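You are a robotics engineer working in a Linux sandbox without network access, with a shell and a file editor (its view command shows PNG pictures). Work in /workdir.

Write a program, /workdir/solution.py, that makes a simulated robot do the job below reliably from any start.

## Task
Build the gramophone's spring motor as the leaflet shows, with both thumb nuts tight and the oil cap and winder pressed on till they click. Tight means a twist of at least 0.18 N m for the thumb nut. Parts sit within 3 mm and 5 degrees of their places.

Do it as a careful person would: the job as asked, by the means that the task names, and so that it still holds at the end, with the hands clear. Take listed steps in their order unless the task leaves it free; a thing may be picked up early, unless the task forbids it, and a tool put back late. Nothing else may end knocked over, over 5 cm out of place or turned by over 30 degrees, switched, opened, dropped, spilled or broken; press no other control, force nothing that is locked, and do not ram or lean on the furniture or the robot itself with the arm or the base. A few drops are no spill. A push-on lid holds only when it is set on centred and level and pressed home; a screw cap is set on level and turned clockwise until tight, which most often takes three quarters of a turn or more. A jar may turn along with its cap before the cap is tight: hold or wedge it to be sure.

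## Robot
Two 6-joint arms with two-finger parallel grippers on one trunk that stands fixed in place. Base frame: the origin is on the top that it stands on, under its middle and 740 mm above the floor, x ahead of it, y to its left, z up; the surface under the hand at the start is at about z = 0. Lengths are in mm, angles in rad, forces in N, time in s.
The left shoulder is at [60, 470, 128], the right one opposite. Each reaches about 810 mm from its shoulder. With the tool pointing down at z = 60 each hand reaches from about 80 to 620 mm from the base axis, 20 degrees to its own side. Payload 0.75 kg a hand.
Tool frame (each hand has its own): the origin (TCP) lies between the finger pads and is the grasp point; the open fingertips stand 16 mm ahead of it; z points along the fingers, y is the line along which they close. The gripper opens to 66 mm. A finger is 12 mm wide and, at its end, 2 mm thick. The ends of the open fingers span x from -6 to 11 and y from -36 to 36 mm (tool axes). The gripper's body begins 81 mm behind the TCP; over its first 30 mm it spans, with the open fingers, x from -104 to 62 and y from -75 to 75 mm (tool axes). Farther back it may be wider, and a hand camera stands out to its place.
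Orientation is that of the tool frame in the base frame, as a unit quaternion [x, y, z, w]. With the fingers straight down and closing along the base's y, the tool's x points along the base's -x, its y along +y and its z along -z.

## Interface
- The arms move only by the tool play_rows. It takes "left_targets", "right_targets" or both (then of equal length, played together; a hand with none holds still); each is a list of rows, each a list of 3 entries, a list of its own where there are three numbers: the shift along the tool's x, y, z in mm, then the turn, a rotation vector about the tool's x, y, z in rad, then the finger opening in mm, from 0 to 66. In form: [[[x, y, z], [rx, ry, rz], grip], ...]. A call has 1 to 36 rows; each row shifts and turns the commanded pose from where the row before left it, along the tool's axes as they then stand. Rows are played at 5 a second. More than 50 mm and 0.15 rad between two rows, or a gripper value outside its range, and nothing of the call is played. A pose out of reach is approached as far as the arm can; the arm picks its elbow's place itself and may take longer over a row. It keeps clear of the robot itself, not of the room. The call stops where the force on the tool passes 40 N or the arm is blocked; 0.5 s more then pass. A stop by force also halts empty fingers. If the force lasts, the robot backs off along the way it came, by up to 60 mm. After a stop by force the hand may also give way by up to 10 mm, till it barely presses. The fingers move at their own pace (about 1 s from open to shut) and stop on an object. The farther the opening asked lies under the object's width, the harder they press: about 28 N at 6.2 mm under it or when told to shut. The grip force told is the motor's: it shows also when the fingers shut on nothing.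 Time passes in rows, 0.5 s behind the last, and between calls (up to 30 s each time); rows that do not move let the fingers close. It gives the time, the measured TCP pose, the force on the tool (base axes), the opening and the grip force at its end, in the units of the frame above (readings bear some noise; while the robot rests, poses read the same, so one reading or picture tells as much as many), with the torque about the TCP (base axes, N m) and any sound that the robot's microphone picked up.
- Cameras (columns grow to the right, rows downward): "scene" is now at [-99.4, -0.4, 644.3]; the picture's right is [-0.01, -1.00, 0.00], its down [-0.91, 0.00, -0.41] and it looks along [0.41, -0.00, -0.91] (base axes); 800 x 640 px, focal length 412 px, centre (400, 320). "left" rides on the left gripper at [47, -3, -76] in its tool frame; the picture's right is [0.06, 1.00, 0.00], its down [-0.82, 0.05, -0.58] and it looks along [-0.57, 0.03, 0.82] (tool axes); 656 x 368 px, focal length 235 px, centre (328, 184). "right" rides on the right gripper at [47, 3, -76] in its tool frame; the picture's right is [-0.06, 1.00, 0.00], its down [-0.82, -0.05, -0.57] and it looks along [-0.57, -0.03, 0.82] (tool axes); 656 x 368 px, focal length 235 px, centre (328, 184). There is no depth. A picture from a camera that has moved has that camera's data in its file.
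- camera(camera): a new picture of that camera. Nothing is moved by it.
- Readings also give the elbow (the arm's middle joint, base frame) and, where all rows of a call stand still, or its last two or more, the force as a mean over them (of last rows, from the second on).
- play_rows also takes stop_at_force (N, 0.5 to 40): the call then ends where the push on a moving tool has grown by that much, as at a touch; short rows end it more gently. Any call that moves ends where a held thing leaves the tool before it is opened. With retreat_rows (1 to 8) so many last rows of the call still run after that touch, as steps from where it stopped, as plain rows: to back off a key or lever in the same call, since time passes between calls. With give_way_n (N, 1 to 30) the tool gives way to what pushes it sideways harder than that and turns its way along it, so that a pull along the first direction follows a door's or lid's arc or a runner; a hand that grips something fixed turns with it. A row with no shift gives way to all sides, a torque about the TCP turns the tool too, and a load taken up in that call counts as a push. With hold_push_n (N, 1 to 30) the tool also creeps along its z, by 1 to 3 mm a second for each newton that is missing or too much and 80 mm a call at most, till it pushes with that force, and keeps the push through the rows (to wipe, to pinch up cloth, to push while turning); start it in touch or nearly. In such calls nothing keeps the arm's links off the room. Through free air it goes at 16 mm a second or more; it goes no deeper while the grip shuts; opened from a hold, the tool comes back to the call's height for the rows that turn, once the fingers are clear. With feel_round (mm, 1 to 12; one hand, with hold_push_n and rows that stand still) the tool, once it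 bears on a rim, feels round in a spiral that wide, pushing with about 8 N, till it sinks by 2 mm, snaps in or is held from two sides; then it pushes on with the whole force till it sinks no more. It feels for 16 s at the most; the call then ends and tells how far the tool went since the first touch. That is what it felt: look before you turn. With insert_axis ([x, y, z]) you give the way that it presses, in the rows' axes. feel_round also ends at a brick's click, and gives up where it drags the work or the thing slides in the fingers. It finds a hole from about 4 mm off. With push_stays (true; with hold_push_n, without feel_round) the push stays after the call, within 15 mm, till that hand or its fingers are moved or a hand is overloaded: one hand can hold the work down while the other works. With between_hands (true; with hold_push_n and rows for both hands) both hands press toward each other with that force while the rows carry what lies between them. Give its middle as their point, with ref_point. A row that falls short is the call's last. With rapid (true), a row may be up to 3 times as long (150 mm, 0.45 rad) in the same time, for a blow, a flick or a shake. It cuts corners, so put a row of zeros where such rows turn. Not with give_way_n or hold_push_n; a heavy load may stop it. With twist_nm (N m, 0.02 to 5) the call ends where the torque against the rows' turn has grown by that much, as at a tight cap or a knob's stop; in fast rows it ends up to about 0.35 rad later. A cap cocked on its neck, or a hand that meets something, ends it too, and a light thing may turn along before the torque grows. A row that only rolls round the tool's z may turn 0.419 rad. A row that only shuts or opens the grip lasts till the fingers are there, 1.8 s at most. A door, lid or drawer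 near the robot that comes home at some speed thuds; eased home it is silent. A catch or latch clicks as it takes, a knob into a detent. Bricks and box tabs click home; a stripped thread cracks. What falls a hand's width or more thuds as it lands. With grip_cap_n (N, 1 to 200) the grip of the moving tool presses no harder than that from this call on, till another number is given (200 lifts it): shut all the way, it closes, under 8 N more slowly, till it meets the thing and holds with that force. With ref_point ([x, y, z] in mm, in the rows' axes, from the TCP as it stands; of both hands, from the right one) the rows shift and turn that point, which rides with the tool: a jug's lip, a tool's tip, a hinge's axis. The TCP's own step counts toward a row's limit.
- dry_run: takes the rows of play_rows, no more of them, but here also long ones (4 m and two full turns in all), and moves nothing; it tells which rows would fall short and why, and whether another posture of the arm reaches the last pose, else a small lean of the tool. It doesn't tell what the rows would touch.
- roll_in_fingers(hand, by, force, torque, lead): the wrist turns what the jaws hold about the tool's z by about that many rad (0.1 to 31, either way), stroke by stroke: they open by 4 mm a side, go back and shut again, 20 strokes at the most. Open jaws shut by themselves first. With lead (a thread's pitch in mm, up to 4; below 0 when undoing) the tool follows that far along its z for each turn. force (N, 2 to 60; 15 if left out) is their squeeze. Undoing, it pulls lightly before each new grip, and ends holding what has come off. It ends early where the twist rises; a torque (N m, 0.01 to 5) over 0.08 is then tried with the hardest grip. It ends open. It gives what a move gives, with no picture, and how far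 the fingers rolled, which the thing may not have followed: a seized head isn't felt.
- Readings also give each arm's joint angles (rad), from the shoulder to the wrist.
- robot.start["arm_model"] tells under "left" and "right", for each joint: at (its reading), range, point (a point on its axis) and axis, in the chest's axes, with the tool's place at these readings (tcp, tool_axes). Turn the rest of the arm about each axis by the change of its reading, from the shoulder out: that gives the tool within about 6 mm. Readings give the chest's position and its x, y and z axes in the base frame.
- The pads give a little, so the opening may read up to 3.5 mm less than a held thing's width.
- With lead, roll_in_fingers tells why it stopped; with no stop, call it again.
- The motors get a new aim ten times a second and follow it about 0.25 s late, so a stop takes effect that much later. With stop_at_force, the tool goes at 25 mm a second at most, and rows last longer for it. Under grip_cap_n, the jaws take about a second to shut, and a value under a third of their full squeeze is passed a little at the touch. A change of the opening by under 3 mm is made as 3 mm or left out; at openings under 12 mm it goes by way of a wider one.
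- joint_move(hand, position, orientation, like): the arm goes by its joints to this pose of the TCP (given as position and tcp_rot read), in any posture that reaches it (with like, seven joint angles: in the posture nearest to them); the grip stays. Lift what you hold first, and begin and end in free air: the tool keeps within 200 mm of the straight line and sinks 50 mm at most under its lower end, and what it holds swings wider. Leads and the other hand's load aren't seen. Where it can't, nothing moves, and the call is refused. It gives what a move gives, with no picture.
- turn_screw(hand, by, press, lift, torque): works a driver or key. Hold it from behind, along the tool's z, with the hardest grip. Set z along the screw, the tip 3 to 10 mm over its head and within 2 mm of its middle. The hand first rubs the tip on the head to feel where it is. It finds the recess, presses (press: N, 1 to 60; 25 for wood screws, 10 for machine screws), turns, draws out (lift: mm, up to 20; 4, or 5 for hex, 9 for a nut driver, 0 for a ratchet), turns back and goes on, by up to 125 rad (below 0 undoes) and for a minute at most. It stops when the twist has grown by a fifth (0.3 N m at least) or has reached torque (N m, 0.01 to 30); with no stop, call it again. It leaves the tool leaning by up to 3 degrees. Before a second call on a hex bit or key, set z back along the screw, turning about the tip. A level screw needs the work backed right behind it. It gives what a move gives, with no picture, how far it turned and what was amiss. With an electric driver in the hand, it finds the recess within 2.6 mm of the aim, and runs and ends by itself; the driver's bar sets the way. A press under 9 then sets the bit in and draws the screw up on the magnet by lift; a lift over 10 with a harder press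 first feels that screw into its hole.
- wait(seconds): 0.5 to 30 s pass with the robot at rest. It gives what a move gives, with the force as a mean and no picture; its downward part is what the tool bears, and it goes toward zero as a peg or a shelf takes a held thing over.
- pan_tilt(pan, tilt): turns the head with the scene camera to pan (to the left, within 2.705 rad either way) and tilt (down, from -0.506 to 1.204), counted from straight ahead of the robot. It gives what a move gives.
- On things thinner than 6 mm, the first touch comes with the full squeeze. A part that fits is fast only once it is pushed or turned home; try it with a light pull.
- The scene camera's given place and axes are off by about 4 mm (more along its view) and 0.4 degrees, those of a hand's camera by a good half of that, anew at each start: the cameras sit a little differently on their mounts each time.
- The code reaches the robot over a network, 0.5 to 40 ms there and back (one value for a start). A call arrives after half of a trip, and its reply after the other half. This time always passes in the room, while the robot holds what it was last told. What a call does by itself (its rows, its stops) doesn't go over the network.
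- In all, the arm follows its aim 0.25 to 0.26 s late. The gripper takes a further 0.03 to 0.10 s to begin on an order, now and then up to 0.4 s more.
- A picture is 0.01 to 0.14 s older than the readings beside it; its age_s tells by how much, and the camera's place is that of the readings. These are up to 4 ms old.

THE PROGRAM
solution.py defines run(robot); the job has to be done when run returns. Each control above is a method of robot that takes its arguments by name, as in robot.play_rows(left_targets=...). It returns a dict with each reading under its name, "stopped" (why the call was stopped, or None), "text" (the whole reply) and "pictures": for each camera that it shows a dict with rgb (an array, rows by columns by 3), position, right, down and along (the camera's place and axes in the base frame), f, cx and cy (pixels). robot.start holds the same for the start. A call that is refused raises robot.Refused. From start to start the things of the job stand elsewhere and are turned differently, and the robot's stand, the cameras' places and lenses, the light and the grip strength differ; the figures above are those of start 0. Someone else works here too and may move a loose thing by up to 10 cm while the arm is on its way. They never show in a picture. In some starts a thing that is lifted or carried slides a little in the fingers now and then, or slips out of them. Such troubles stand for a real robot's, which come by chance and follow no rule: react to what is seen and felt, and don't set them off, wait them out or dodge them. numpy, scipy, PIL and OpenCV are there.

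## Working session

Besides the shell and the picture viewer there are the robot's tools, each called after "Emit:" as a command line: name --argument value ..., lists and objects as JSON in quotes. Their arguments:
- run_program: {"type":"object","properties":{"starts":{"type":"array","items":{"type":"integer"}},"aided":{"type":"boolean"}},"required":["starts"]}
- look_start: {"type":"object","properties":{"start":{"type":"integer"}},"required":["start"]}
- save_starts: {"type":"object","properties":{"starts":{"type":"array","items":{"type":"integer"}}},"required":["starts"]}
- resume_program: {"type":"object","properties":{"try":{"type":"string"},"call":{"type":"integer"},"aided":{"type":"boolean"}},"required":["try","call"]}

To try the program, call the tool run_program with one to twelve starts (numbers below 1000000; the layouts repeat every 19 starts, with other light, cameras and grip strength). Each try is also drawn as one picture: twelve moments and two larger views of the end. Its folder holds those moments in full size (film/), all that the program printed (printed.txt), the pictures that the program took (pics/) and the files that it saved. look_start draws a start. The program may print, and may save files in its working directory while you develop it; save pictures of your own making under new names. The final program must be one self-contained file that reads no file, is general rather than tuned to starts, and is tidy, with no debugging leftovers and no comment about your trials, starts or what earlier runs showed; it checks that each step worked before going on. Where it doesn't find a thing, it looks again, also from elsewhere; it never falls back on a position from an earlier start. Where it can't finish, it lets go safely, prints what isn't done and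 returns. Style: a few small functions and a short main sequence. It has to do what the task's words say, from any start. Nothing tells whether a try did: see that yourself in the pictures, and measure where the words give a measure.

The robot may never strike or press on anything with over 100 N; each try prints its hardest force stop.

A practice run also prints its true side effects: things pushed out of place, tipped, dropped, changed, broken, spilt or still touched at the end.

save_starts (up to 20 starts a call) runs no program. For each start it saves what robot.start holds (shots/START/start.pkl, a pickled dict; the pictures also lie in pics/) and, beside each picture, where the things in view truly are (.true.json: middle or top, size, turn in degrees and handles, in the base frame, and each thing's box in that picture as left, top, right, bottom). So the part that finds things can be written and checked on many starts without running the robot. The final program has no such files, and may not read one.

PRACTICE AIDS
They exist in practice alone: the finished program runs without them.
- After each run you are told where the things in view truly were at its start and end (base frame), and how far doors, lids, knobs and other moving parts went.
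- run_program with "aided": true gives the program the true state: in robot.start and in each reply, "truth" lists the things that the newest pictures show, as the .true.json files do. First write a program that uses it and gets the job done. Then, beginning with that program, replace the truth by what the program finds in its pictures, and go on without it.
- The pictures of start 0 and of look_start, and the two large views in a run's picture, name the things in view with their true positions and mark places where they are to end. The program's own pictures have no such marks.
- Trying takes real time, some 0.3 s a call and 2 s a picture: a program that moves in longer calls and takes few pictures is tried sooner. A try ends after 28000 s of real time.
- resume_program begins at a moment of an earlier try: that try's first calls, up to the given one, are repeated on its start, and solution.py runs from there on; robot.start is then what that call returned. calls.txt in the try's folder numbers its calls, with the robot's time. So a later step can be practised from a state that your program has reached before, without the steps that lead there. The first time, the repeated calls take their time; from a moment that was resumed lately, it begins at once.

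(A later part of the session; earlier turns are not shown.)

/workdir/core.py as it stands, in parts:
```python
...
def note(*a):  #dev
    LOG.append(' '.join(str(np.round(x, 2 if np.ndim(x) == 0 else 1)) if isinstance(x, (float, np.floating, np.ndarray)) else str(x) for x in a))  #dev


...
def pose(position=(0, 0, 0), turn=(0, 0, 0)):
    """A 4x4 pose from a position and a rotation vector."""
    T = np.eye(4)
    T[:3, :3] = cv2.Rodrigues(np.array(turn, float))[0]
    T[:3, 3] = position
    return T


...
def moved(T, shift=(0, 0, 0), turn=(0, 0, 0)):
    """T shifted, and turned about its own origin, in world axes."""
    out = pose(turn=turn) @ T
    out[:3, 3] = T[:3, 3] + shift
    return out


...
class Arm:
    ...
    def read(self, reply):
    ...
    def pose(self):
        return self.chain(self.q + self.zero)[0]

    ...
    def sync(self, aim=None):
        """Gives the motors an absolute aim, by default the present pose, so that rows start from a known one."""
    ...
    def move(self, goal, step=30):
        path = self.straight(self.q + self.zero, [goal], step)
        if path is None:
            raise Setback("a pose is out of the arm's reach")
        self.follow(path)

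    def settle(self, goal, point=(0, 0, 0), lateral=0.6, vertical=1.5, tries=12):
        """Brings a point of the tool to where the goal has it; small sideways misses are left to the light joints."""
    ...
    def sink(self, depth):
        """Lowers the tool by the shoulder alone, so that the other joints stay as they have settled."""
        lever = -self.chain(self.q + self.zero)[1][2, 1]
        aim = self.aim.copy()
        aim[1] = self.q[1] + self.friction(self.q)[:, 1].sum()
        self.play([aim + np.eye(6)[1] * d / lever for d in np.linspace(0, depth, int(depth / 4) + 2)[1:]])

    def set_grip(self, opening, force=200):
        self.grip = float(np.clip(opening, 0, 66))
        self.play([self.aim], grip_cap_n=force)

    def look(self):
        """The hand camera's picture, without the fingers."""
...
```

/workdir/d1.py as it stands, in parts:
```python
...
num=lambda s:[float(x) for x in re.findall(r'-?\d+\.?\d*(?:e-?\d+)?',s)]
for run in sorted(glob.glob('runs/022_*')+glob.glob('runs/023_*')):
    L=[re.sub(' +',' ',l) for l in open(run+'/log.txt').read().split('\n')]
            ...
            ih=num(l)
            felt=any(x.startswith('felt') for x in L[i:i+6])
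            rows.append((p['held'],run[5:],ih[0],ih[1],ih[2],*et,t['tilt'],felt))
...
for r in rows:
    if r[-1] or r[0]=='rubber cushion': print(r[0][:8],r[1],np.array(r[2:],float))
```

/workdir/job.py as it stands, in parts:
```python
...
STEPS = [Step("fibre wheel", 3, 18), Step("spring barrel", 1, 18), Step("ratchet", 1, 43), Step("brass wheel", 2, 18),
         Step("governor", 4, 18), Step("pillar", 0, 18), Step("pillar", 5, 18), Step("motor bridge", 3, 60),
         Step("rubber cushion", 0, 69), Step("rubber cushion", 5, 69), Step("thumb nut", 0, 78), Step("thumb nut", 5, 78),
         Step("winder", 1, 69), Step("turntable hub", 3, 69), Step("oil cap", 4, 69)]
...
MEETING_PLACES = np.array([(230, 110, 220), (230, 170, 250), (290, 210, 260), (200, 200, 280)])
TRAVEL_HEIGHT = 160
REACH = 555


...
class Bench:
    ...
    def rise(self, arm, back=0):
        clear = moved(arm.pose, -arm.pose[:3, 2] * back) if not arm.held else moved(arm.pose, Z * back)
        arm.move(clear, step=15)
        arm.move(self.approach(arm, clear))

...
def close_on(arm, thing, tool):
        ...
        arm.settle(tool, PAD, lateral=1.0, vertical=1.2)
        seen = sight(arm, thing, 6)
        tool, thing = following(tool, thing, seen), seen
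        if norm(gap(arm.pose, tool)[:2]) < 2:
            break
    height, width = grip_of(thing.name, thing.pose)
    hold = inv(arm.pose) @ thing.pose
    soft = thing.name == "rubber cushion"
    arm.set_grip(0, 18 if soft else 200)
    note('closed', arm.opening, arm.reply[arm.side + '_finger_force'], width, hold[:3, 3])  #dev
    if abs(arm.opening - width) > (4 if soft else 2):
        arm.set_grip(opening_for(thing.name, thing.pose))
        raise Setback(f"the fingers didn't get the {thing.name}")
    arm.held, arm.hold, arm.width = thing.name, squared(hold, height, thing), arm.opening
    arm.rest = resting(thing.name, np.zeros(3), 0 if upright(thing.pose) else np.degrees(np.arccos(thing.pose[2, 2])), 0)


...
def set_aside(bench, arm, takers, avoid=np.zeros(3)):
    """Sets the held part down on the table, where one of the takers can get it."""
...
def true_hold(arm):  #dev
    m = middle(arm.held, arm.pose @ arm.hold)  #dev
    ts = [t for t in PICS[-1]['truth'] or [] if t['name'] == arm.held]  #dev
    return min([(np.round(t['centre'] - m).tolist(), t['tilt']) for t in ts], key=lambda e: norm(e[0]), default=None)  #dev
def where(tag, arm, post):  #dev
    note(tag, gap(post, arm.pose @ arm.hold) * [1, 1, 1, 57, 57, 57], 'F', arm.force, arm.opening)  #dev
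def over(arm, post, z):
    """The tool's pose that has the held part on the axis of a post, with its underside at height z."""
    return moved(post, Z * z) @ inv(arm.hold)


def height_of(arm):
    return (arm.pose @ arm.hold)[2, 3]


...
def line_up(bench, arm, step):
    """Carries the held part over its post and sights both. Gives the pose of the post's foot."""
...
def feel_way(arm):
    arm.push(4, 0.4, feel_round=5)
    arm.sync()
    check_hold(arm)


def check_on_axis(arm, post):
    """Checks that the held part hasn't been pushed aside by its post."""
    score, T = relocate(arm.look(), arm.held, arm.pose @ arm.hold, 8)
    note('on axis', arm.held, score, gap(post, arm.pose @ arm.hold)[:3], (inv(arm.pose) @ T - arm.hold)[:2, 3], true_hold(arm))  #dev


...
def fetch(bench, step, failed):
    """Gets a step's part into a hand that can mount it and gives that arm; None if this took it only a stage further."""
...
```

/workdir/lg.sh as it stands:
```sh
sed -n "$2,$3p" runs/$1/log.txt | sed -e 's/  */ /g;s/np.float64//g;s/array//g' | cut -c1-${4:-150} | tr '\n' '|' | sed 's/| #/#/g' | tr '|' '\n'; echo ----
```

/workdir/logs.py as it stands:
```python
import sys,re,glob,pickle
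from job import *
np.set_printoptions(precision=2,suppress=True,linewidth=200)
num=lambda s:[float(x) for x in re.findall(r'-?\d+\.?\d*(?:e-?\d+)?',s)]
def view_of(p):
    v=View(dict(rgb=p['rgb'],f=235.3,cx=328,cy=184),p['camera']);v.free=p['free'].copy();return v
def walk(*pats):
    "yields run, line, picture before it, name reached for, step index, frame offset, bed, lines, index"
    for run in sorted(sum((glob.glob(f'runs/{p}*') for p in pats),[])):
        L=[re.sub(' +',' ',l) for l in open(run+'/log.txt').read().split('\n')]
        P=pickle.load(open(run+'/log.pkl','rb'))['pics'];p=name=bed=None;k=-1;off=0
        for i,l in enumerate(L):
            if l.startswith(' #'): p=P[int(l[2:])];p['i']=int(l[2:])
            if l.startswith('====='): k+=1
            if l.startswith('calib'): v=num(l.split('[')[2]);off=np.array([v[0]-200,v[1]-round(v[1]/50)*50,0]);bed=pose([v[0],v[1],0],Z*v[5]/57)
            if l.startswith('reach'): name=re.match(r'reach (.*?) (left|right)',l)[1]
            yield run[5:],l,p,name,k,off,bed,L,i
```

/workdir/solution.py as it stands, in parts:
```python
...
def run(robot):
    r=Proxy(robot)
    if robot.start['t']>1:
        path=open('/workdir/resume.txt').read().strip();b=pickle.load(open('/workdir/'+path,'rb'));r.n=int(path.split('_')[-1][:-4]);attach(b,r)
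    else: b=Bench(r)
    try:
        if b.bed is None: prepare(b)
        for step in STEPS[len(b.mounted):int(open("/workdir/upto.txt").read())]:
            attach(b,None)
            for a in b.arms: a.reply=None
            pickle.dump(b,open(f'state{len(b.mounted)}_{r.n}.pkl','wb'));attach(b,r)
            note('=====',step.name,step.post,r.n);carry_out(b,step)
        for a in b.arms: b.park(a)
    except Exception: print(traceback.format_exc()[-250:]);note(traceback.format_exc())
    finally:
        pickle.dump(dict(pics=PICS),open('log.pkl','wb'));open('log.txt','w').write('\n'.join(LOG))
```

```bash
cd /workdir; sed -i "s/glob.glob('runs\/022_\*')+glob.glob('runs\/023_\*')/glob.glob('runs\/'+sys.argv[1]+'_*')/; s/if r\[-1\] or r\[0\]=='rubber cushion'/if r[-1] and r[0]!='thumb nut'/; s/L\[i:i+6\]/L[i:i+7]/" d1.py; python3 d1.py 025; cat > d5.py <<'E'
from logs import *
import collections
D=collections.defaultdict(list)
for run,l,p,name,k,off,bed,L,i in walk(sys.argv[1]):
    if l.startswith('in hand'): s0=num(l)[:3];n=0
    if l.startswith('on axis'):
        v=num(l);D[p['held'],n].append([v[0]/s0[0],np.hypot(v[1],v[2]),np.hypot(v[4]-s0[1]/2*(s0[0]>.4)-s0[1]/2*0,v[5]),v[-1]]);n+=1
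        if v[-1]>5 or np.hypot(v[1],v[2])>3.5: print(run,l,s0)
for k,v in sorted(D.items()):
    v=np.array(v);print(f'{k[0][:8]:8s}',k[1],len(v),'ratio',np.sort(v[:,0])[[0,1,len(v)//2]],'lat',np.sort(v[:,1])[[len(v)//2,-2,-1]],'shift',np.sort(v[:,2])[[len(v)//2,-2,-1]])
E
python3 d5.py 025
```

```text
fibre wheel     n=12 score 0.36 min 0.31 meas [-1.2  0.2] [1.3 0.7] true [-0.5 -0.1 -1.2] [0.9 0.5 0.8] resid [ 0.7 -0.3] [1.1 0.9] felt 3
spring barrel   n=12 score 0.56 min 0.45 meas [-0.8  0.1] [0.7 0.3] true [-0.7 -0.  -0.3] [0.7 0.7 0.9] resid [ 0.1 -0.1] [0.6 0.6] felt 0
ratchet         n=12 score 0.44 min 0.30 meas [0.2 0.1] [0.9 0.2] true [ 0.5 -0.2  0.2] [0.6 0.4 0.9] resid [ 0.4 -0.2] [0.6 0.4] felt 2
brass wheel     n=12 score 0.54 min 0.40 meas [-1.2 -0.1] [1.2 0.2] true [-0.7 -0.  -1.2] [1.1 0.3 1.7] resid [0.5 0. ] [1.2 0.4] felt 5
governor        n=12 score 0.44 min 0.32 meas [-0.1 -0.2] [0.8 0.7] true [-0.7  0.1 -0.5] [1.5 1.9 1.4] resid [-0.6  0.3] [1.5 1.5] felt 2
pillar          n=24 score 0.52 min 0.33 meas [-0.   0.1] [1.1 0.2] true [-0.3  0.2 -0. ] [0.6 0.8 1.4] resid [-0.3  0.1] [1.2 0.8] felt 3
motor bridge    n=12 score 0.49 min 0.08 meas [-0.  0.] [0.4 0.2] true [-0.2 -0.2  0.2] [0.4 0.5 1.3] resid [-0.2 -0.2] [0.2 0.4] felt 0
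rubber cushion  n=24 score 0.53 min 0.48 meas [0.6 0. ] [0.9 0.3] true [0.  0.2 0.4] [1.  0.9 1.1] resid [-0.6  0.2] [0.8 0.9] felt 3
thumb nut       n=22 score 0.57 min 0.28 meas [0. 0.] [0.9 0.2] true [-0.2  0.2 -0. ] [0.9 0.8 1.1] resid [-0.2  0.2] [1.1 0.7] felt 9
turntable hub   n=11 score 0.43 min 0.39 meas [-0.1  0.1] [0.4 0.2] true [ 0.4 -0.  -0.4] [0.7 0.6 0.6] resid [ 0.5 -0.2] [0.6 0.5] felt 1
oil cap         n=11 score 0.24 min 0.16 meas [1.5 0.3] [2.6 0.5] true [ 0.2  0.1 -0.3] [0.8 0.8 1.2] resid [-1.4 -0.2] [2.9 0.5] felt 1
winder          n=11 score 0.47 min 0.43 meas [-0.1  0. ] [0.5 0.1] true [-0.4 -0.1  1.2] [0.6 0.4 2.4] resid [-0.3 -0.1] [0.7 0.5] felt 2
ratchet 025_start43 [ 0.5  0.6 -0.   1.8 -0.2 -0.9  0.   1. ]
pillar 025_start43 [ 0.7  1.7 -0.1 -1.8 -0.6  1.8  0.   1. ]
winder 025_start43 [ 0.5 -0.7  0.3  0.4 -0.6 -4.6  0.   1. ]
brass wh 025_start46 [ 0.6 -0.4 -0.  -3.   0.3  2.6  1.   1. ]
pillar 025_start46 [ 0.4 -0.5 -0.  -0.8  0.2 -0.9  0.   1. ]
brass wh 025_start47 [ 0.5 -2.   0.2 -0.9  0.3 -2.2  1.   1. ]
fibre wh 025_start55 [ 0.3 -2.6  1.3 -1.1  0.2 -2.3  0.   1. ]
governor 025_start55 [ 0.5  1.4 -0.2 -0.1  0.5  1.   1.   1. ]
brass wh 025_start56 [ 0.5  1.2  0.3  1.6 -0.6  0.1  1.   1. ]
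brass wh 025_start57 [ 0.6 -1.6 -0.1 -0.2 -0.1 -1.3  0.   1. ]
governor 025_start57 [ 0.5  0.2  0.5 -1.5 -1.1 -1.5  0.   1. ]
winder 025_start57 [ 0.5  0.3 -0.  -1.4 -0.8  2.5  0.   1. ]
turntabl 025_start57 [ 0.5 -0.3  0.1  1.2 -0.1 -0.4  0.   1. ]
fibre wh 025_start58 [ 0.4 -2.8  0.4 -1.7 -0.1 -1.2  1.   1. ]
ratchet 025_start59 [ 0.3  0.9 -0.1  1.5 -0.5 -0.5  0.   1. ]
rubber c 025_start60 [ 0.5  0.4 -0.1  0.2  0.2  1.4  0.   1. ]
rubber c 025_start60 [ 0.5 -0.5 -0.1 -1.9 -0.5  1.6  1.   1. ]
fibre wh 025_start72 [ 0.3 -1.9  1.2 -1.1 -0.5 -0.3  0.   1. ]
brass wh 025_start72 [ 0.5 -3.  -0.3 -1.7 -0.3 -2.7  1.   1. ]
pillar 025_start72 [ 0.7  0.1 -0.   0.4  0.  -0.1  0.   1. ]
rubber c 025_start72 [ 0.5 -0.   0.  -0.3 -0.1 -0.5  2.   1. ]
oil cap 025_start72 [ 0.2 -1.4  0.3 -1.   0.6 -1.9  1.   1. ]
025_start43 on axis pillar 0.54 [-0.8 -0.2 77.1] [-0.5 0. ] ([0.0, 0.0, -0.0], 7) [0.66, 1.7, -0.1]
025_start46 on axis brass wheel 0.58 [ 1.2 0.7 59.1] [-1.2 -0.1] ([-12.0, 0.0, -2.0], 8) [0.55, -0.4, -0.0]
025_start56 on axis brass wheel 0.49 [ 0.3 -3.7 55.9] [-0.5 -0.1] ([-3.0, 1.0, 1.0], 7) [0.5, 1.2, 0.3]
025_start57 on axis governor 0.25 [-1.2 3.4 17.7] [-0.1 -0.2] ([-5.0, 4.0, 0.0], 1) [0.48, 0.2, 0.5]
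025_start60 on axis rubber cushion 0.54 [15.2 10.2 77.6] [ 0.4 -0.1] ([1.0, 2.0, -0.0], 2) [0.5, 0.4, -0.1]
025_start60 on axis rubber cushion 0.58 [10.8 12.7 71.8] [0.2 0.2] ([0.0, 3.0, -0.0], 2) [0.5, 0.4, -0.1]
025_start60 on axis rubber cushion 0.48 [ 0. 0.7 77.4] [-0.5 -0.1] ([1.0, 2.0, 0.0], 8) [0.51, -0.5, -0.1]
025_start60 on axis rubber cushion 0.5 [ 0.1 0. 77. ] [-0.7 -0.2] ([1.0, 3.0, 0.0], 6) [0.51, -0.5, -0.1]
025_start72 on axis thumb nut 0.64 [-0. 0.7 82.4] [-1.8 0.1] ([7.0, -1.0, 2.0], 7) [0.67, -0.5, 0.1]
025_start72 on axis oil cap 0.21 [ 0.9 -0.8 69.1] [-2.9 -0. ] ([7.0, -0.0, 2.0], 6) [0.23, -1.4, 0.3]
brass wh 0 12 ratio [0.74 0.76 0.88] lat [1.39 2.26 3.71] shift [0.68 1.1  1.9 ]
brass wh 1 12 ratio [0.58 0.64 0.75] lat [0.76 1.3  1.32] shift [0.9  2.2  4.18]
fibre wh 0 12 ratio [0.7  0.8  0.94] lat [1.68 2.12 2.21] shift [1.51 1.99 2.33]
fibre wh 1 12 ratio [0.59 0.6  0.69] lat [0.92 1.62 2.3 ] shift [1.35 1.98 2.22]
governor 0 12 ratio [0.52 0.83 0.96] lat [1.12 2.57 3.61] shift [0.3  0.67 0.72]
governor 1 12 ratio [0.42 0.52 0.62] lat [0.64 1.3  2.15] shift [0.36 1.12 3.86]
motor br 0 12 ratio [0.73 0.74 0.98] lat [0.95 1.53 1.72] shift [0.15 0.27 0.5 ]
motor br 1 12 ratio [0.12 0.18 0.55] lat [0.61 0.95 1.08] shift [0.2  0.36 0.4 ]
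oil cap  0 11 ratio [0.83 0.87 1.22] lat [0.54 1.26 1.36] shift [0.7  1.51 2.9 ]
oil cap  1 11 ratio [0.88 0.91 1.19] lat [0.6  1.2  1.25] shift [0.7  1.41 2.9 ]
pillar   0 24 ratio [0.82 0.94 1.03] lat [0.76 1.3  2.25] shift [0.36 0.73 1.35]
pillar   1 24 ratio [0.44 0.48 0.66] lat [0.63 2.2  2.73] shift [0.36 2.8  3.72]
ratchet  0 12 ratio [0.64 0.65 0.85] lat [0.63 1.25 1.44] shift [0.32 0.81 1.43]
ratchet  1 12 ratio [0.45 0.57 0.71] lat [0.71 1.52 1.92] shift [0.71 1.58 7.3 ]
rubber c 0 24 ratio [0.94 1.06 1.15] lat [ 0.6   1.53 18.31] shift [0.3  0.58 0.6 ]
rubber c 1 24 ratio [0.84 0.84 0.96] lat [ 0.51  1.7  16.67] shift [0.5 1.4 1.4]
spring b 0 12 ratio [0.81 0.84 0.92] lat [1.1  2.12 2.81] shift [0.76 1.6  1.7 ]
spring b 1 12 ratio [0.53 0.55 0.63] lat [0.6  0.98 1.22] shift [1.24 3.51 3.76]
thumb nu 0 22 ratio [0.95 0.96 1.11] lat [0.7  1.48 1.49] shift [0.22 1.55 1.56]
turntabl 0 11 ratio [0.74 0.82 0.93] lat [0.58 0.86 1.24] shift [0.25 0.4  0.42]
turntabl 1 11 ratio [0.62 0.64 0.71] lat [0.45 0.89 1.53] shift [0.3  0.49 0.5 ]
winder   0 11 ratio [0.85 0.93 1.  ] lat [0.73 1.24 1.35] shift [0.22 0.4  1.19]
winder   1 11 ratio [0.83 0.93 0.98] lat [0.54 1.1  1.1 ] shift [0.18 0.62 1.35]
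```

```bash
cd /workdir; python3 - <<'E'
import glob,re
num=lambda s:[float(x) for x in re.findall(r'-?\d+\.?\d*',s)]
for f in sorted(glob.glob('runs/02[35]_*/log.txt')):
    on=0;o=''
    for l in open(f):
        if l.startswith('====='): on='cushion' in l;o+=' |'*on
        if on and l.startswith(('near','sunk','felt','lowered')): v=num(l);o+=f' {l[0]}{v[2]:.0f}/{v[-1]}'+(f'/{v[-2]:.0f}N' if l[0]=='s' else '')
    if o: print(f[5:16],o)
E
```

```text
023_start42  | n94/18.1 s81/17.8/2N l68/18.1 | n95/18.5 s78/18.9/3N l69/19.2
023_start44  | n94/18.0 s80/18.6/0N l68/18.3 | n93/18.3 s82/18.6/3N l68/18.9
023_start45  | n93/17.1 s82/17.9/3N l68/18.2 | n93/18.2 s83/18.2/7N l68/18.2
023_start48  | n93/18.2 s79/18.7/2N l68/19.1 | n94/17.1 s81/17.8/1N l73/18.2
023_start49  | n92/17.3 s83/17.6/4N l68/18.0 | n94/18.4 s81/19.1/2N l68/18.4
023_start50  | n94/18.2 s81/18.0/2N l68/18.5 | n93/17.2 s80/17.8/2N l72/18.0
023_start53  | n93/17.3 s82/17.3/2N l66/18.0 | n93/17.3 s83/17.6/3N l69/18.0
023_start54  | n93/18.3 s81/18.9/1N l67/19.5 | n94/18.3 s82/18.0/4N l71/18.3
023_start55  | n93/17.2 s84/17.7/3N l69/18.2 | n93/17.2 s85/17.2/8N l67/15.6
025_start43  | n94/16.3 s82/17.3/2N l68/18.0 | n94/16.3 s80/17.3/2N l69/18.0
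025_start46  | n94/16.8 s80/17.2/2N l67/17.9 | n94/17.4 s81/18.5/0N l68/17.9
025_start47  | n93/16.8 s82/17.7/3N l67/18.5 | n94/16.2 s80/17.2/0N l71/17.9
025_start51  | n94/16.8 s82/18.0/1N l69/18.5 | n93/17.3 s82/18.5/2N l68/19.2
025_start55  | n93/16.4 s82/17.2/4N l68/17.9 | n93/16.9 s82/17.7/3N l68/17.9
025_start56  | n94/16.3 s82/17.0/4N l68/18.0 | n93/16.3 s81/17.3/4N l69/18.0
025_start57  | n93/17.2 s84/16.9/4N l70/17.9 | n94/16.2 s81/17.4/3N l69/17.9
025_start58  | n94/17.1 s82/18.0/2N l68/18.6 | n93/17.1 s81/18.3/1N l68/18.6
025_start59  | n94/16.1 s82/17.7/3N l70/17.9 | n94/16.6 s80/17.2/1N l76/17.9 l69/17.9
025_start60  | n94/16.3 s90/16.3/16N f78/16.3 l78/16.3 l72/16.3 n95/16.3 s89/16.3/14N f77/17.7 l76/17.9 l76/17.9 l76/17.9 l76/17.9 l76/17.9 l76/17.9 |
025_start61  | n93/16.8 s82/17.8/1N l68/17.8 | n93/16.4 s80/17.5/2N l68/17.8
025_start72  | n93/16.4 s87/16.4/15N f75/17.7 l68/17.7 | n94/17.2 s81/18.2/1N l70/18.7
```

```bash
cd /workdir; cp solution.py stub.py; ls runs/025_start61 | grep state8; python3 - <<'E'
s=open('job.py').read()
s=s.replace('arm.set_grip(0, 18 if soft else 200)','arm.set_grip(0, SOFT[0] if soft else 200)').replace('TRAVEL_HEIGHT = 160\n','TRAVEL_HEIGHT = 160\nSOFT = [18]\n')
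open('job.py','w').write(s)
s=open('stub.py').read()
a=s.index("        if b.bed is None");z=s.index("    except Exception")
s=s[:a]+'''        step=STEPS[8];arm=None
        for force in (10,18):
          SOFT[0]=force
          for dx,dy in ((0,1.5),(1.5,0),(-1.5,0),(0,-2.5),(2.5,0),(-2.5,0),(3.5,1),(-3.5,1)):
            while arm is None: arm=fetch(b,step,[])
            post=line_up(b,arm,step);top=90
            p=moved(post,arm.pose[:3,0]*dx+arm.pose[:3,1]*dy);note('TRIAL',force,dx,dy)
            arm.move(over(arm,p,top+4),step=5);arm.settle(over(arm,p,top+4),arm.hold[:3,3]);where('near',arm,post)
            arm.sink(height_of(arm)-top+9);where('sunk',arm,post);check_on_axis(arm,post)
            if height_of(arm)>top-5:
                feel_way(arm);where('felt',arm,post);check_on_axis(arm,post)
            arm.sync();b.rise(arm,30);arm.look();th=true_hold(arm);note('after',th,arm.opening)
            if th is None or th[1]>8 or dx==-3.5:
                set_aside(b,arm,[arm]);arm=None
'''+s[z:]
open('solution.py','w').write(s)
E
ls runs/025_start61/state8_* > resume.txt; cat resume.txt
```

```text
state8_443.pkl
runs/025_start61/state8_443.pkl
```

Emit:
resume_program --try "025_start61" --call 443 --aided true

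```text
start 61: the program ran to its end; ended at 939 s after 393 calls; force stops 0; side effects: none; picture: runs/026_start61/film.png
truly, at the start (base frame, mm): fibre wheel middle [57.0, 289.0, 19.0], turned 77.0 degrees; spring barrel middle [150.0, 250.0, 13.0], turned -134.0 degrees; brass wheel middle [290.0, 173.0, 32.0], turned 109.0 degrees; ratchet middle [100.0, -31.0, 8.0], turned 42.0 degrees; governor middle [51.0, 219.0, 20.0], turned -154.0 degrees; motor bridge middle [195.0, -251.0, 27.0], turned -99.0 degrees; pillar middle [398.0, -46.0, 21.0], turned -158.0 degrees; rubber cushion middle [390.0, 60.0, 5.0], turned 130.0 degrees; pillar middle [99.0, -172.0, 21.0], turned 179.0 degrees; rubber cushion middle [18.0, -191.0, 5.0], turned 11.0 degrees; turntable hub middle [328.0, -53.0, 9.0], turned -63.0 degrees; thumb nut middle [104.0, -234.0, 7.0], turned -142.0 degrees; thumb nut middle [80.0, -114.0, 7.0], turned -27.0 degrees; oil cap middle [341.0, 36.0, 9.0], turned -46.0 degrees; winder middle [34.0, -281.0, 9.0], turned -142.0 degrees; leaflet middle [533.0, 39.0, 133.0], turned -91.0 degrees
truly, at the end (base frame, mm): fibre wheel middle [200.0, -22.0, 37.0], turned 78.0 degrees; spring barrel middle [200.0, 46.0, 31.0], turned -148.0 degrees; brass wheel middle [200.0, 9.0, 38.0], turned 65.0 degrees; motor bridge middle [200.0, 0.0, 65.0], turned -90.0 degrees; pillar middle [200.0, 90.0, 39.0], turned 87.0 degrees; rubber cushion middle [105.0, -16.0, 5.0], turned -79.0 degrees; rubber cushion middle [18.0, -191.0, 5.0], turned 11.0 degrees; thumb nut middle [104.0, -234.0, 7.0], turned -142.0 degrees; thumb nut middle [80.0, -114.0, 7.0], turned -27.0 degrees; oil cap middle [341.0, 36.0, 9.0], turned -46.0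 degrees; winder middle [34.0, -281.0, 9.0], turned -142.0 degrees; motor bed middle [200.0, 0.0, 48.0], turned -90.0 degrees; bridge rest middle [195.0, -251.0, 11.0], turned -99.0 degrees; mug middle [570.0, -530.0, 48.0], turned -78.0 degrees; wheel board middle [283.0, 239.0, 13.0], turned -73.0 degrees; leaflet middle [533.0, 39.0, 133.0], turned -91.0 degrees
```

```bash
cd /workdir; cp stub.py solution.py; sed -e 's/  */ /g' runs/026_start61/log.txt | python3 -c "
import sys,re
num=lambda s:[float(x) for x in re.findall(r'-?\d+\.?\d*',s)]
for l in sys.stdin:
    v=num(l)
    if l.startswith('in hand'): print();print('s%.2f'%v[0],v[7:],end=' ')
    if l.startswith('TRIAL'): print('T',v,end=' ')
    if l.startswith(('sunk','felt')): print(l[0],v[:3],'F%.0f'%v[-2],v[-1],end=' ')
    if l.startswith('on axis'): print('s%.2f dx%.1f tilt%d'%(v[0],v[4],v[-1]),end=' ')
    if l.startswith('after'): print('after',v[-2:],end='')
    if l.startswith(('set aside','SETB','Trace')): print(' ',l[:9].strip(),end='')
"; grep calib runs/025_start61/log.txt
```

```text
s0.51 [1.0, -2.0, -2.0, 3.0] T [10.0, 0.0, 1.5] s [-0.3, 1.4, 81.4] F1 17.5 s0.61 dx-1.3 tilt5 after [2.0, 18.2]
s0.59 [2.0, -4.0, -1.0, 2.0] T [10.0, 1.5, 0.0] s [-0.4, 1.7, 81.5] F1 18.2 s0.62 dx-0.7 tilt2 after [1.0, 18.2]
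s0.56 [1.0, -3.0, -1.0, 2.0] T [10.0, -1.5, 0.0] s [0.7, -2.0, 84.6] F7 18.2 s0.51 dx-3.2 tilt22 after [23.0, 18.2]  set aside
s0.56 [1.0, -2.0, -1.0, 0.0] T [10.0, 0.0, -2.5] s [-3.0, 0.3, 82.2] F4 17.1 s0.59 dx-7.7 tilt4 after [4.0, 17.1]
s0.61 [1.0, -6.0, 7.0, 3.0] T [10.0, 2.5, 0.0] s [-0.6, 4.1, 81.8] F2 17.1 s0.61 dx-3.8 tilt1 after [2.0, 17.1]
s0.56 [1.0, -1.0, 7.0, 4.0] T [10.0, -2.5, 0.0] s [-0.5, -1.0, 81.4] F3 17.1 s0.58 dx-1.9 tilt2 after [2.0, 17.1]
s0.55 [1.0, 1.0, 7.0, 4.0] T [10.0, 3.5, 1.0] s [1.5, 4.4, 81.4] F3 17.1 s0.58 dx-0.9 tilt3 after [3.0, 17.1]
s0.55 [1.0, 2.0, 8.0, 5.0] T [10.0, -3.5, 1.0] s [1.7, -2.7, 81.7] F5 17.1 s0.58 dx-0.5 tilt3 after [3.0, 17.1]  set aside
s0.47 [2.0, -3.0, -3.0, 1.0] T [18.0, 0.0, 1.5] s [2.1, -3.5, 88.8] F9 16.4 s0.41 dx-1.0 tilt23 f [0.0, -0.6, 84.1] F2 17.8 s0.49 dx0.1 tilt23 after [21.0, 17.8]  set aside
s0.49 [1.0, -4.0, 0.0, 3.0] T [18.0, 1.5, 0.0] s [-0.5, 1.6, 82.3] F2 17.1 s0.58 dx-0.6 tilt2 after [1.0, 17.8]
s0.58 [1.0, -3.0, -1.0, 3.0] T [18.0, -1.5, 0.0] s [-0.6, -1.7, 88.0] F13 17.8 s0.60 dx-0.9 tilt3 f [-0.3, 0.3, 81.2] F-1 17.8 s0.61 dx-0.9 tilt5 after [5.0, 17.8]
s0.58 [2.0, -2.0, 1.0, 3.0] T [18.0, 0.0, -2.5] s [-3.1, 1.4, 87.2] F12 18.2 s0.64 dx-0.9 tilt1 f [11.6, 17.7, 82.9] F0 17.8 s0.53 dx-1.4 tilt3 after [3.0, 17.8]
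s0.57 [1.0, -2.0, 3.0, 5.0] T [18.0, 2.5, 0.0] s [-0.2, 3.5, 86.4] F12 17.8 s0.63 dx-0.9 tilt4 f [-4.9, 11.6, 72.6] F1 17.8 s0.57 dx-0.6 tilt5 after [5.0, 17.8]
s0.57 [2.0, -1.0, 3.0, 6.0] T [18.0, -2.5, 0.0] s [-0.5, -2.7, 86.4] F10 17.8 s0.60 dx-0.5 tilt4 f [-0.1, -0.7, 68.0] F0 17.8 s0.52 dx-0.5 tilt3 after [0.0, 17.8]
s0.61 [2.0, -2.0, 3.0, 1.0] T [18.0, 3.5, 1.0] s [1.1, 3.9, 85.4] F8 17.8 s0.63 dx-0.8 tilt5 f [8.2, 14.4, 79.7] F1 17.8 s0.49 dx-1.0 tilt20 after [20.0, 17.8]  set aside
s0.48 [2.0, -2.0, -2.0, 2.0] T [18.0, -3.5, 1.0] s [1.7, -4.3, 88.1] F12 16.4 s0.51 dx-0.7 tilt11 f [0.1, 0.0, 82.2] F-2 17.8 s0.58 dx-0.4 tilt13 after [13.0, 17.8]  set asidecalib [np.int64(7), np.int64(7)] 0.48 [200.    2.1   0.    0.    0.    0.8]
```

```bash
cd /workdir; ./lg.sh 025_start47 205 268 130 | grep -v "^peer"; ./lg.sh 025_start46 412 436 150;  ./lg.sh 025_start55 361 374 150
```

```text
 #71
mounted pillar 0.55 [0.6 0. ] [([200.0, 90.0, 39.0], 0)]
===== pillar 5 518
survey 49 [] [('rubber cushion', ([ 68., -33.])), ('pillar', ([ -83., -406.]))]
reach pillar right [ 265.2 -152.3 -0. ] yaw 60.0 lean 0.0 room 4#72
inspect pillar [ 0.1 -1.4 0. 0. 0. 0. ] ['pillar-0:0.62', 'rubber -0:0.47', 'turntab-0:0.39', 'thumb n-0:0.30']#73
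sight 0.64 [ 0. -0. 0. 0.]#74
sight 0.64 [0.5 0.1 0. 0. ]
closed 16.0 33.4 16.6 [ 2.8 -0.8 44.3]
SETBACK stopped in row 1 (right hand): the held thing left the tool; the commanded pose is now the measured one
survey 55 [('pillar', [230.0, -140.0, 8.0], 90, 236)] [('rubber cushion', ([ 68., -33.])), ('pillar', ([ 220., -127.]))]
NO ROOM pillar [ -83.3 -405.9 9. ] 0.43#75
survey 53 [] [('rubber cushion', ([ 68., -33.]))]
NO ROOM pillar [ 220.3 -126.7 9. ] 0.42#76
survey 52 [('pillar', [230.0, -140.0, 8.0], 90, 236)] [('rubber cushion', ([ 68., -33.]))]#77
survey 52 [] [('rubber cushion', ([ 68., -33.]))]
NO ROOM pillar [ 219.9 -126.7 9. ] 0.44
SETBACK it can't be seen or got at
survey 56 [('pillar', [230.0, -140.0, 8.0], 90, 236)] [('pillar', ([ 220., -127.]))]
NO ROOM pillar [ -83. -405.4 9. ] 0.45#82
survey 53 [] []
NO ROOM pillar [ 220.3 -126.7 9. ] 0.42#83
survey 53 [('pillar', [230.0, -140.0, 8.0], 90, 236)] []#84
survey 51 [] []
reach pillar right [ 254.9 -148.1 9. ] yaw -227.41 lean 8.59 room 2#87
inspect pillar [ 0.2 -0.4 -0. -0. 0. -0. ] ['pillar~9:0.47', 'pillar~27:0.25', 'winder0:0.22', 'oil cap0:0.19']#88
sight 0.49 [-0.2 -0. -0. -1.4]
 push 3 [ 244.9 -142.1 18.5] [-1.1 -3.2 11.5] 
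table at 1.49#89
sight 0.49 [0.1 0.1 0. 0. ]
closed 15.9 33.0 16.6 [12.2 -2.7 12.3]
reach pillar left [230.7 108.8 217.7] yaw -66.71 lean 0.0 room 4
giver [-0.3 -0.4 -0.1]#90
----
 twist 6 0.25 24.8 [-0.3 -0.2 96.8]
 twist 6 0.28 24.8 [-0.2 -0.3 96.9]
 twist 6 0.32 25.0 [-0. -0.2 96.9]
===== winder 1 1059
survey 80 [] []
reach winder left [111.2 -58.9 14.1] yaw -1.86 lean 0.81 room 4#114
inspect winder [ 0.9 0.5 0. -0. 0. 0. ] ['winder~14:0.57', 'winder0:0.36', 'oil cap0:0.21', 'turntab-0:0.11']#115
sight 0.66 [-0.2 0.2 0. 0. ]#116
sight 0.79 [0.1 0. 0. 0. ]
closed 18.2 26.0 18 [-4.9 -0.3 9.2]
SETBACK the hands can't meet
set aside winder [323.8 -16.3 14.1]
 down [324.7 -16.1 13.8] [-0.6 -0.5 8.7]
survey 80 [] []
reach winder right [323.9 -12.9 14.1] yaw -240.01 lean 0.81 room 4#117
inspect winder [-1.3 -0. 0. -0. -0. -1.4] ['winder~14:0.93', 'winder0:0.45', 'oil cap0:0.30', 'turntab-0:0.16']#118
sight 0.95 [-0.5 -0.2 0. 0. ]#119
sight 0.91 [-0.1 0.4 -0. 0. ]
closed 18.2 25.9 18 [11.1 0.5 9.4]
----
 twist 6 0.22 24.4 [-0.9 0. 98. ]
 twist 6 0.24 24.4 [-0.7 0.2 98. ]
 twist 6 0.28 24.7 [-0.5 0.3 98. ]
===== winder 1 898
survey 34 [] []
reach winder right [105.4 19.3 14.1] yaw 61.35 lean 10.65 room 2#105
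inspect winder [-0.2 -1.3 0. 0. -0. 0. ] ['winder~14:0.86', 'winder0:0.30', 'oil cap0:0.26', 'turntab-0:0.15']#106
sight 0.85 [-0.9 -0.4 0. 1.4]#107
sight 0.84 [ 0.4 -0.2 0. -4.3]
closed 18.2 33.1 18 [-3.3 2.5 7.2]
SETBACK the hands can't meet
----
```

```bash
cd /workdir; ls; wc -l core.py parts.py calib.py room.py job.py solution.py
```

```text
__pycache__
a1.py
a10.py
a11.py
a12.py
a13.py
a14.py
a15.py
a16.py
a17.py
a18.py
a19.py
a2.py
a20.py
a21.py
a22.py
a23.py
a24.py
a25.py
a26.py
a27.py
a28.py
a3.py
a4.py
a5.py
a6.py
a7.py
a8.py
a9.py
b1.py
b2.py
b3.py
b4.py
b5.py
b6.py
bak
c1.py
c2.py
c3.py
c4.py
c5.py
c6.py
c7.py
c8.py
calib.py
core.py
d1.py
d2.py
d3.py
d4.py
d5.py
data.py
dev.py
exp10.py
job.py
kin.py
lg.sh
logs.py
mont.py
parts.py
pics
pv.py
pw.py
rep.py
resume.txt
room.py
runs
shots
show.py
solution.py
start0
stub.py
upto.txt
vis.py
w
  475 core.py
  259 parts.py
   57 calib.py
  178 room.py
  813 job.py
   28 solution.py
 1810 total
```

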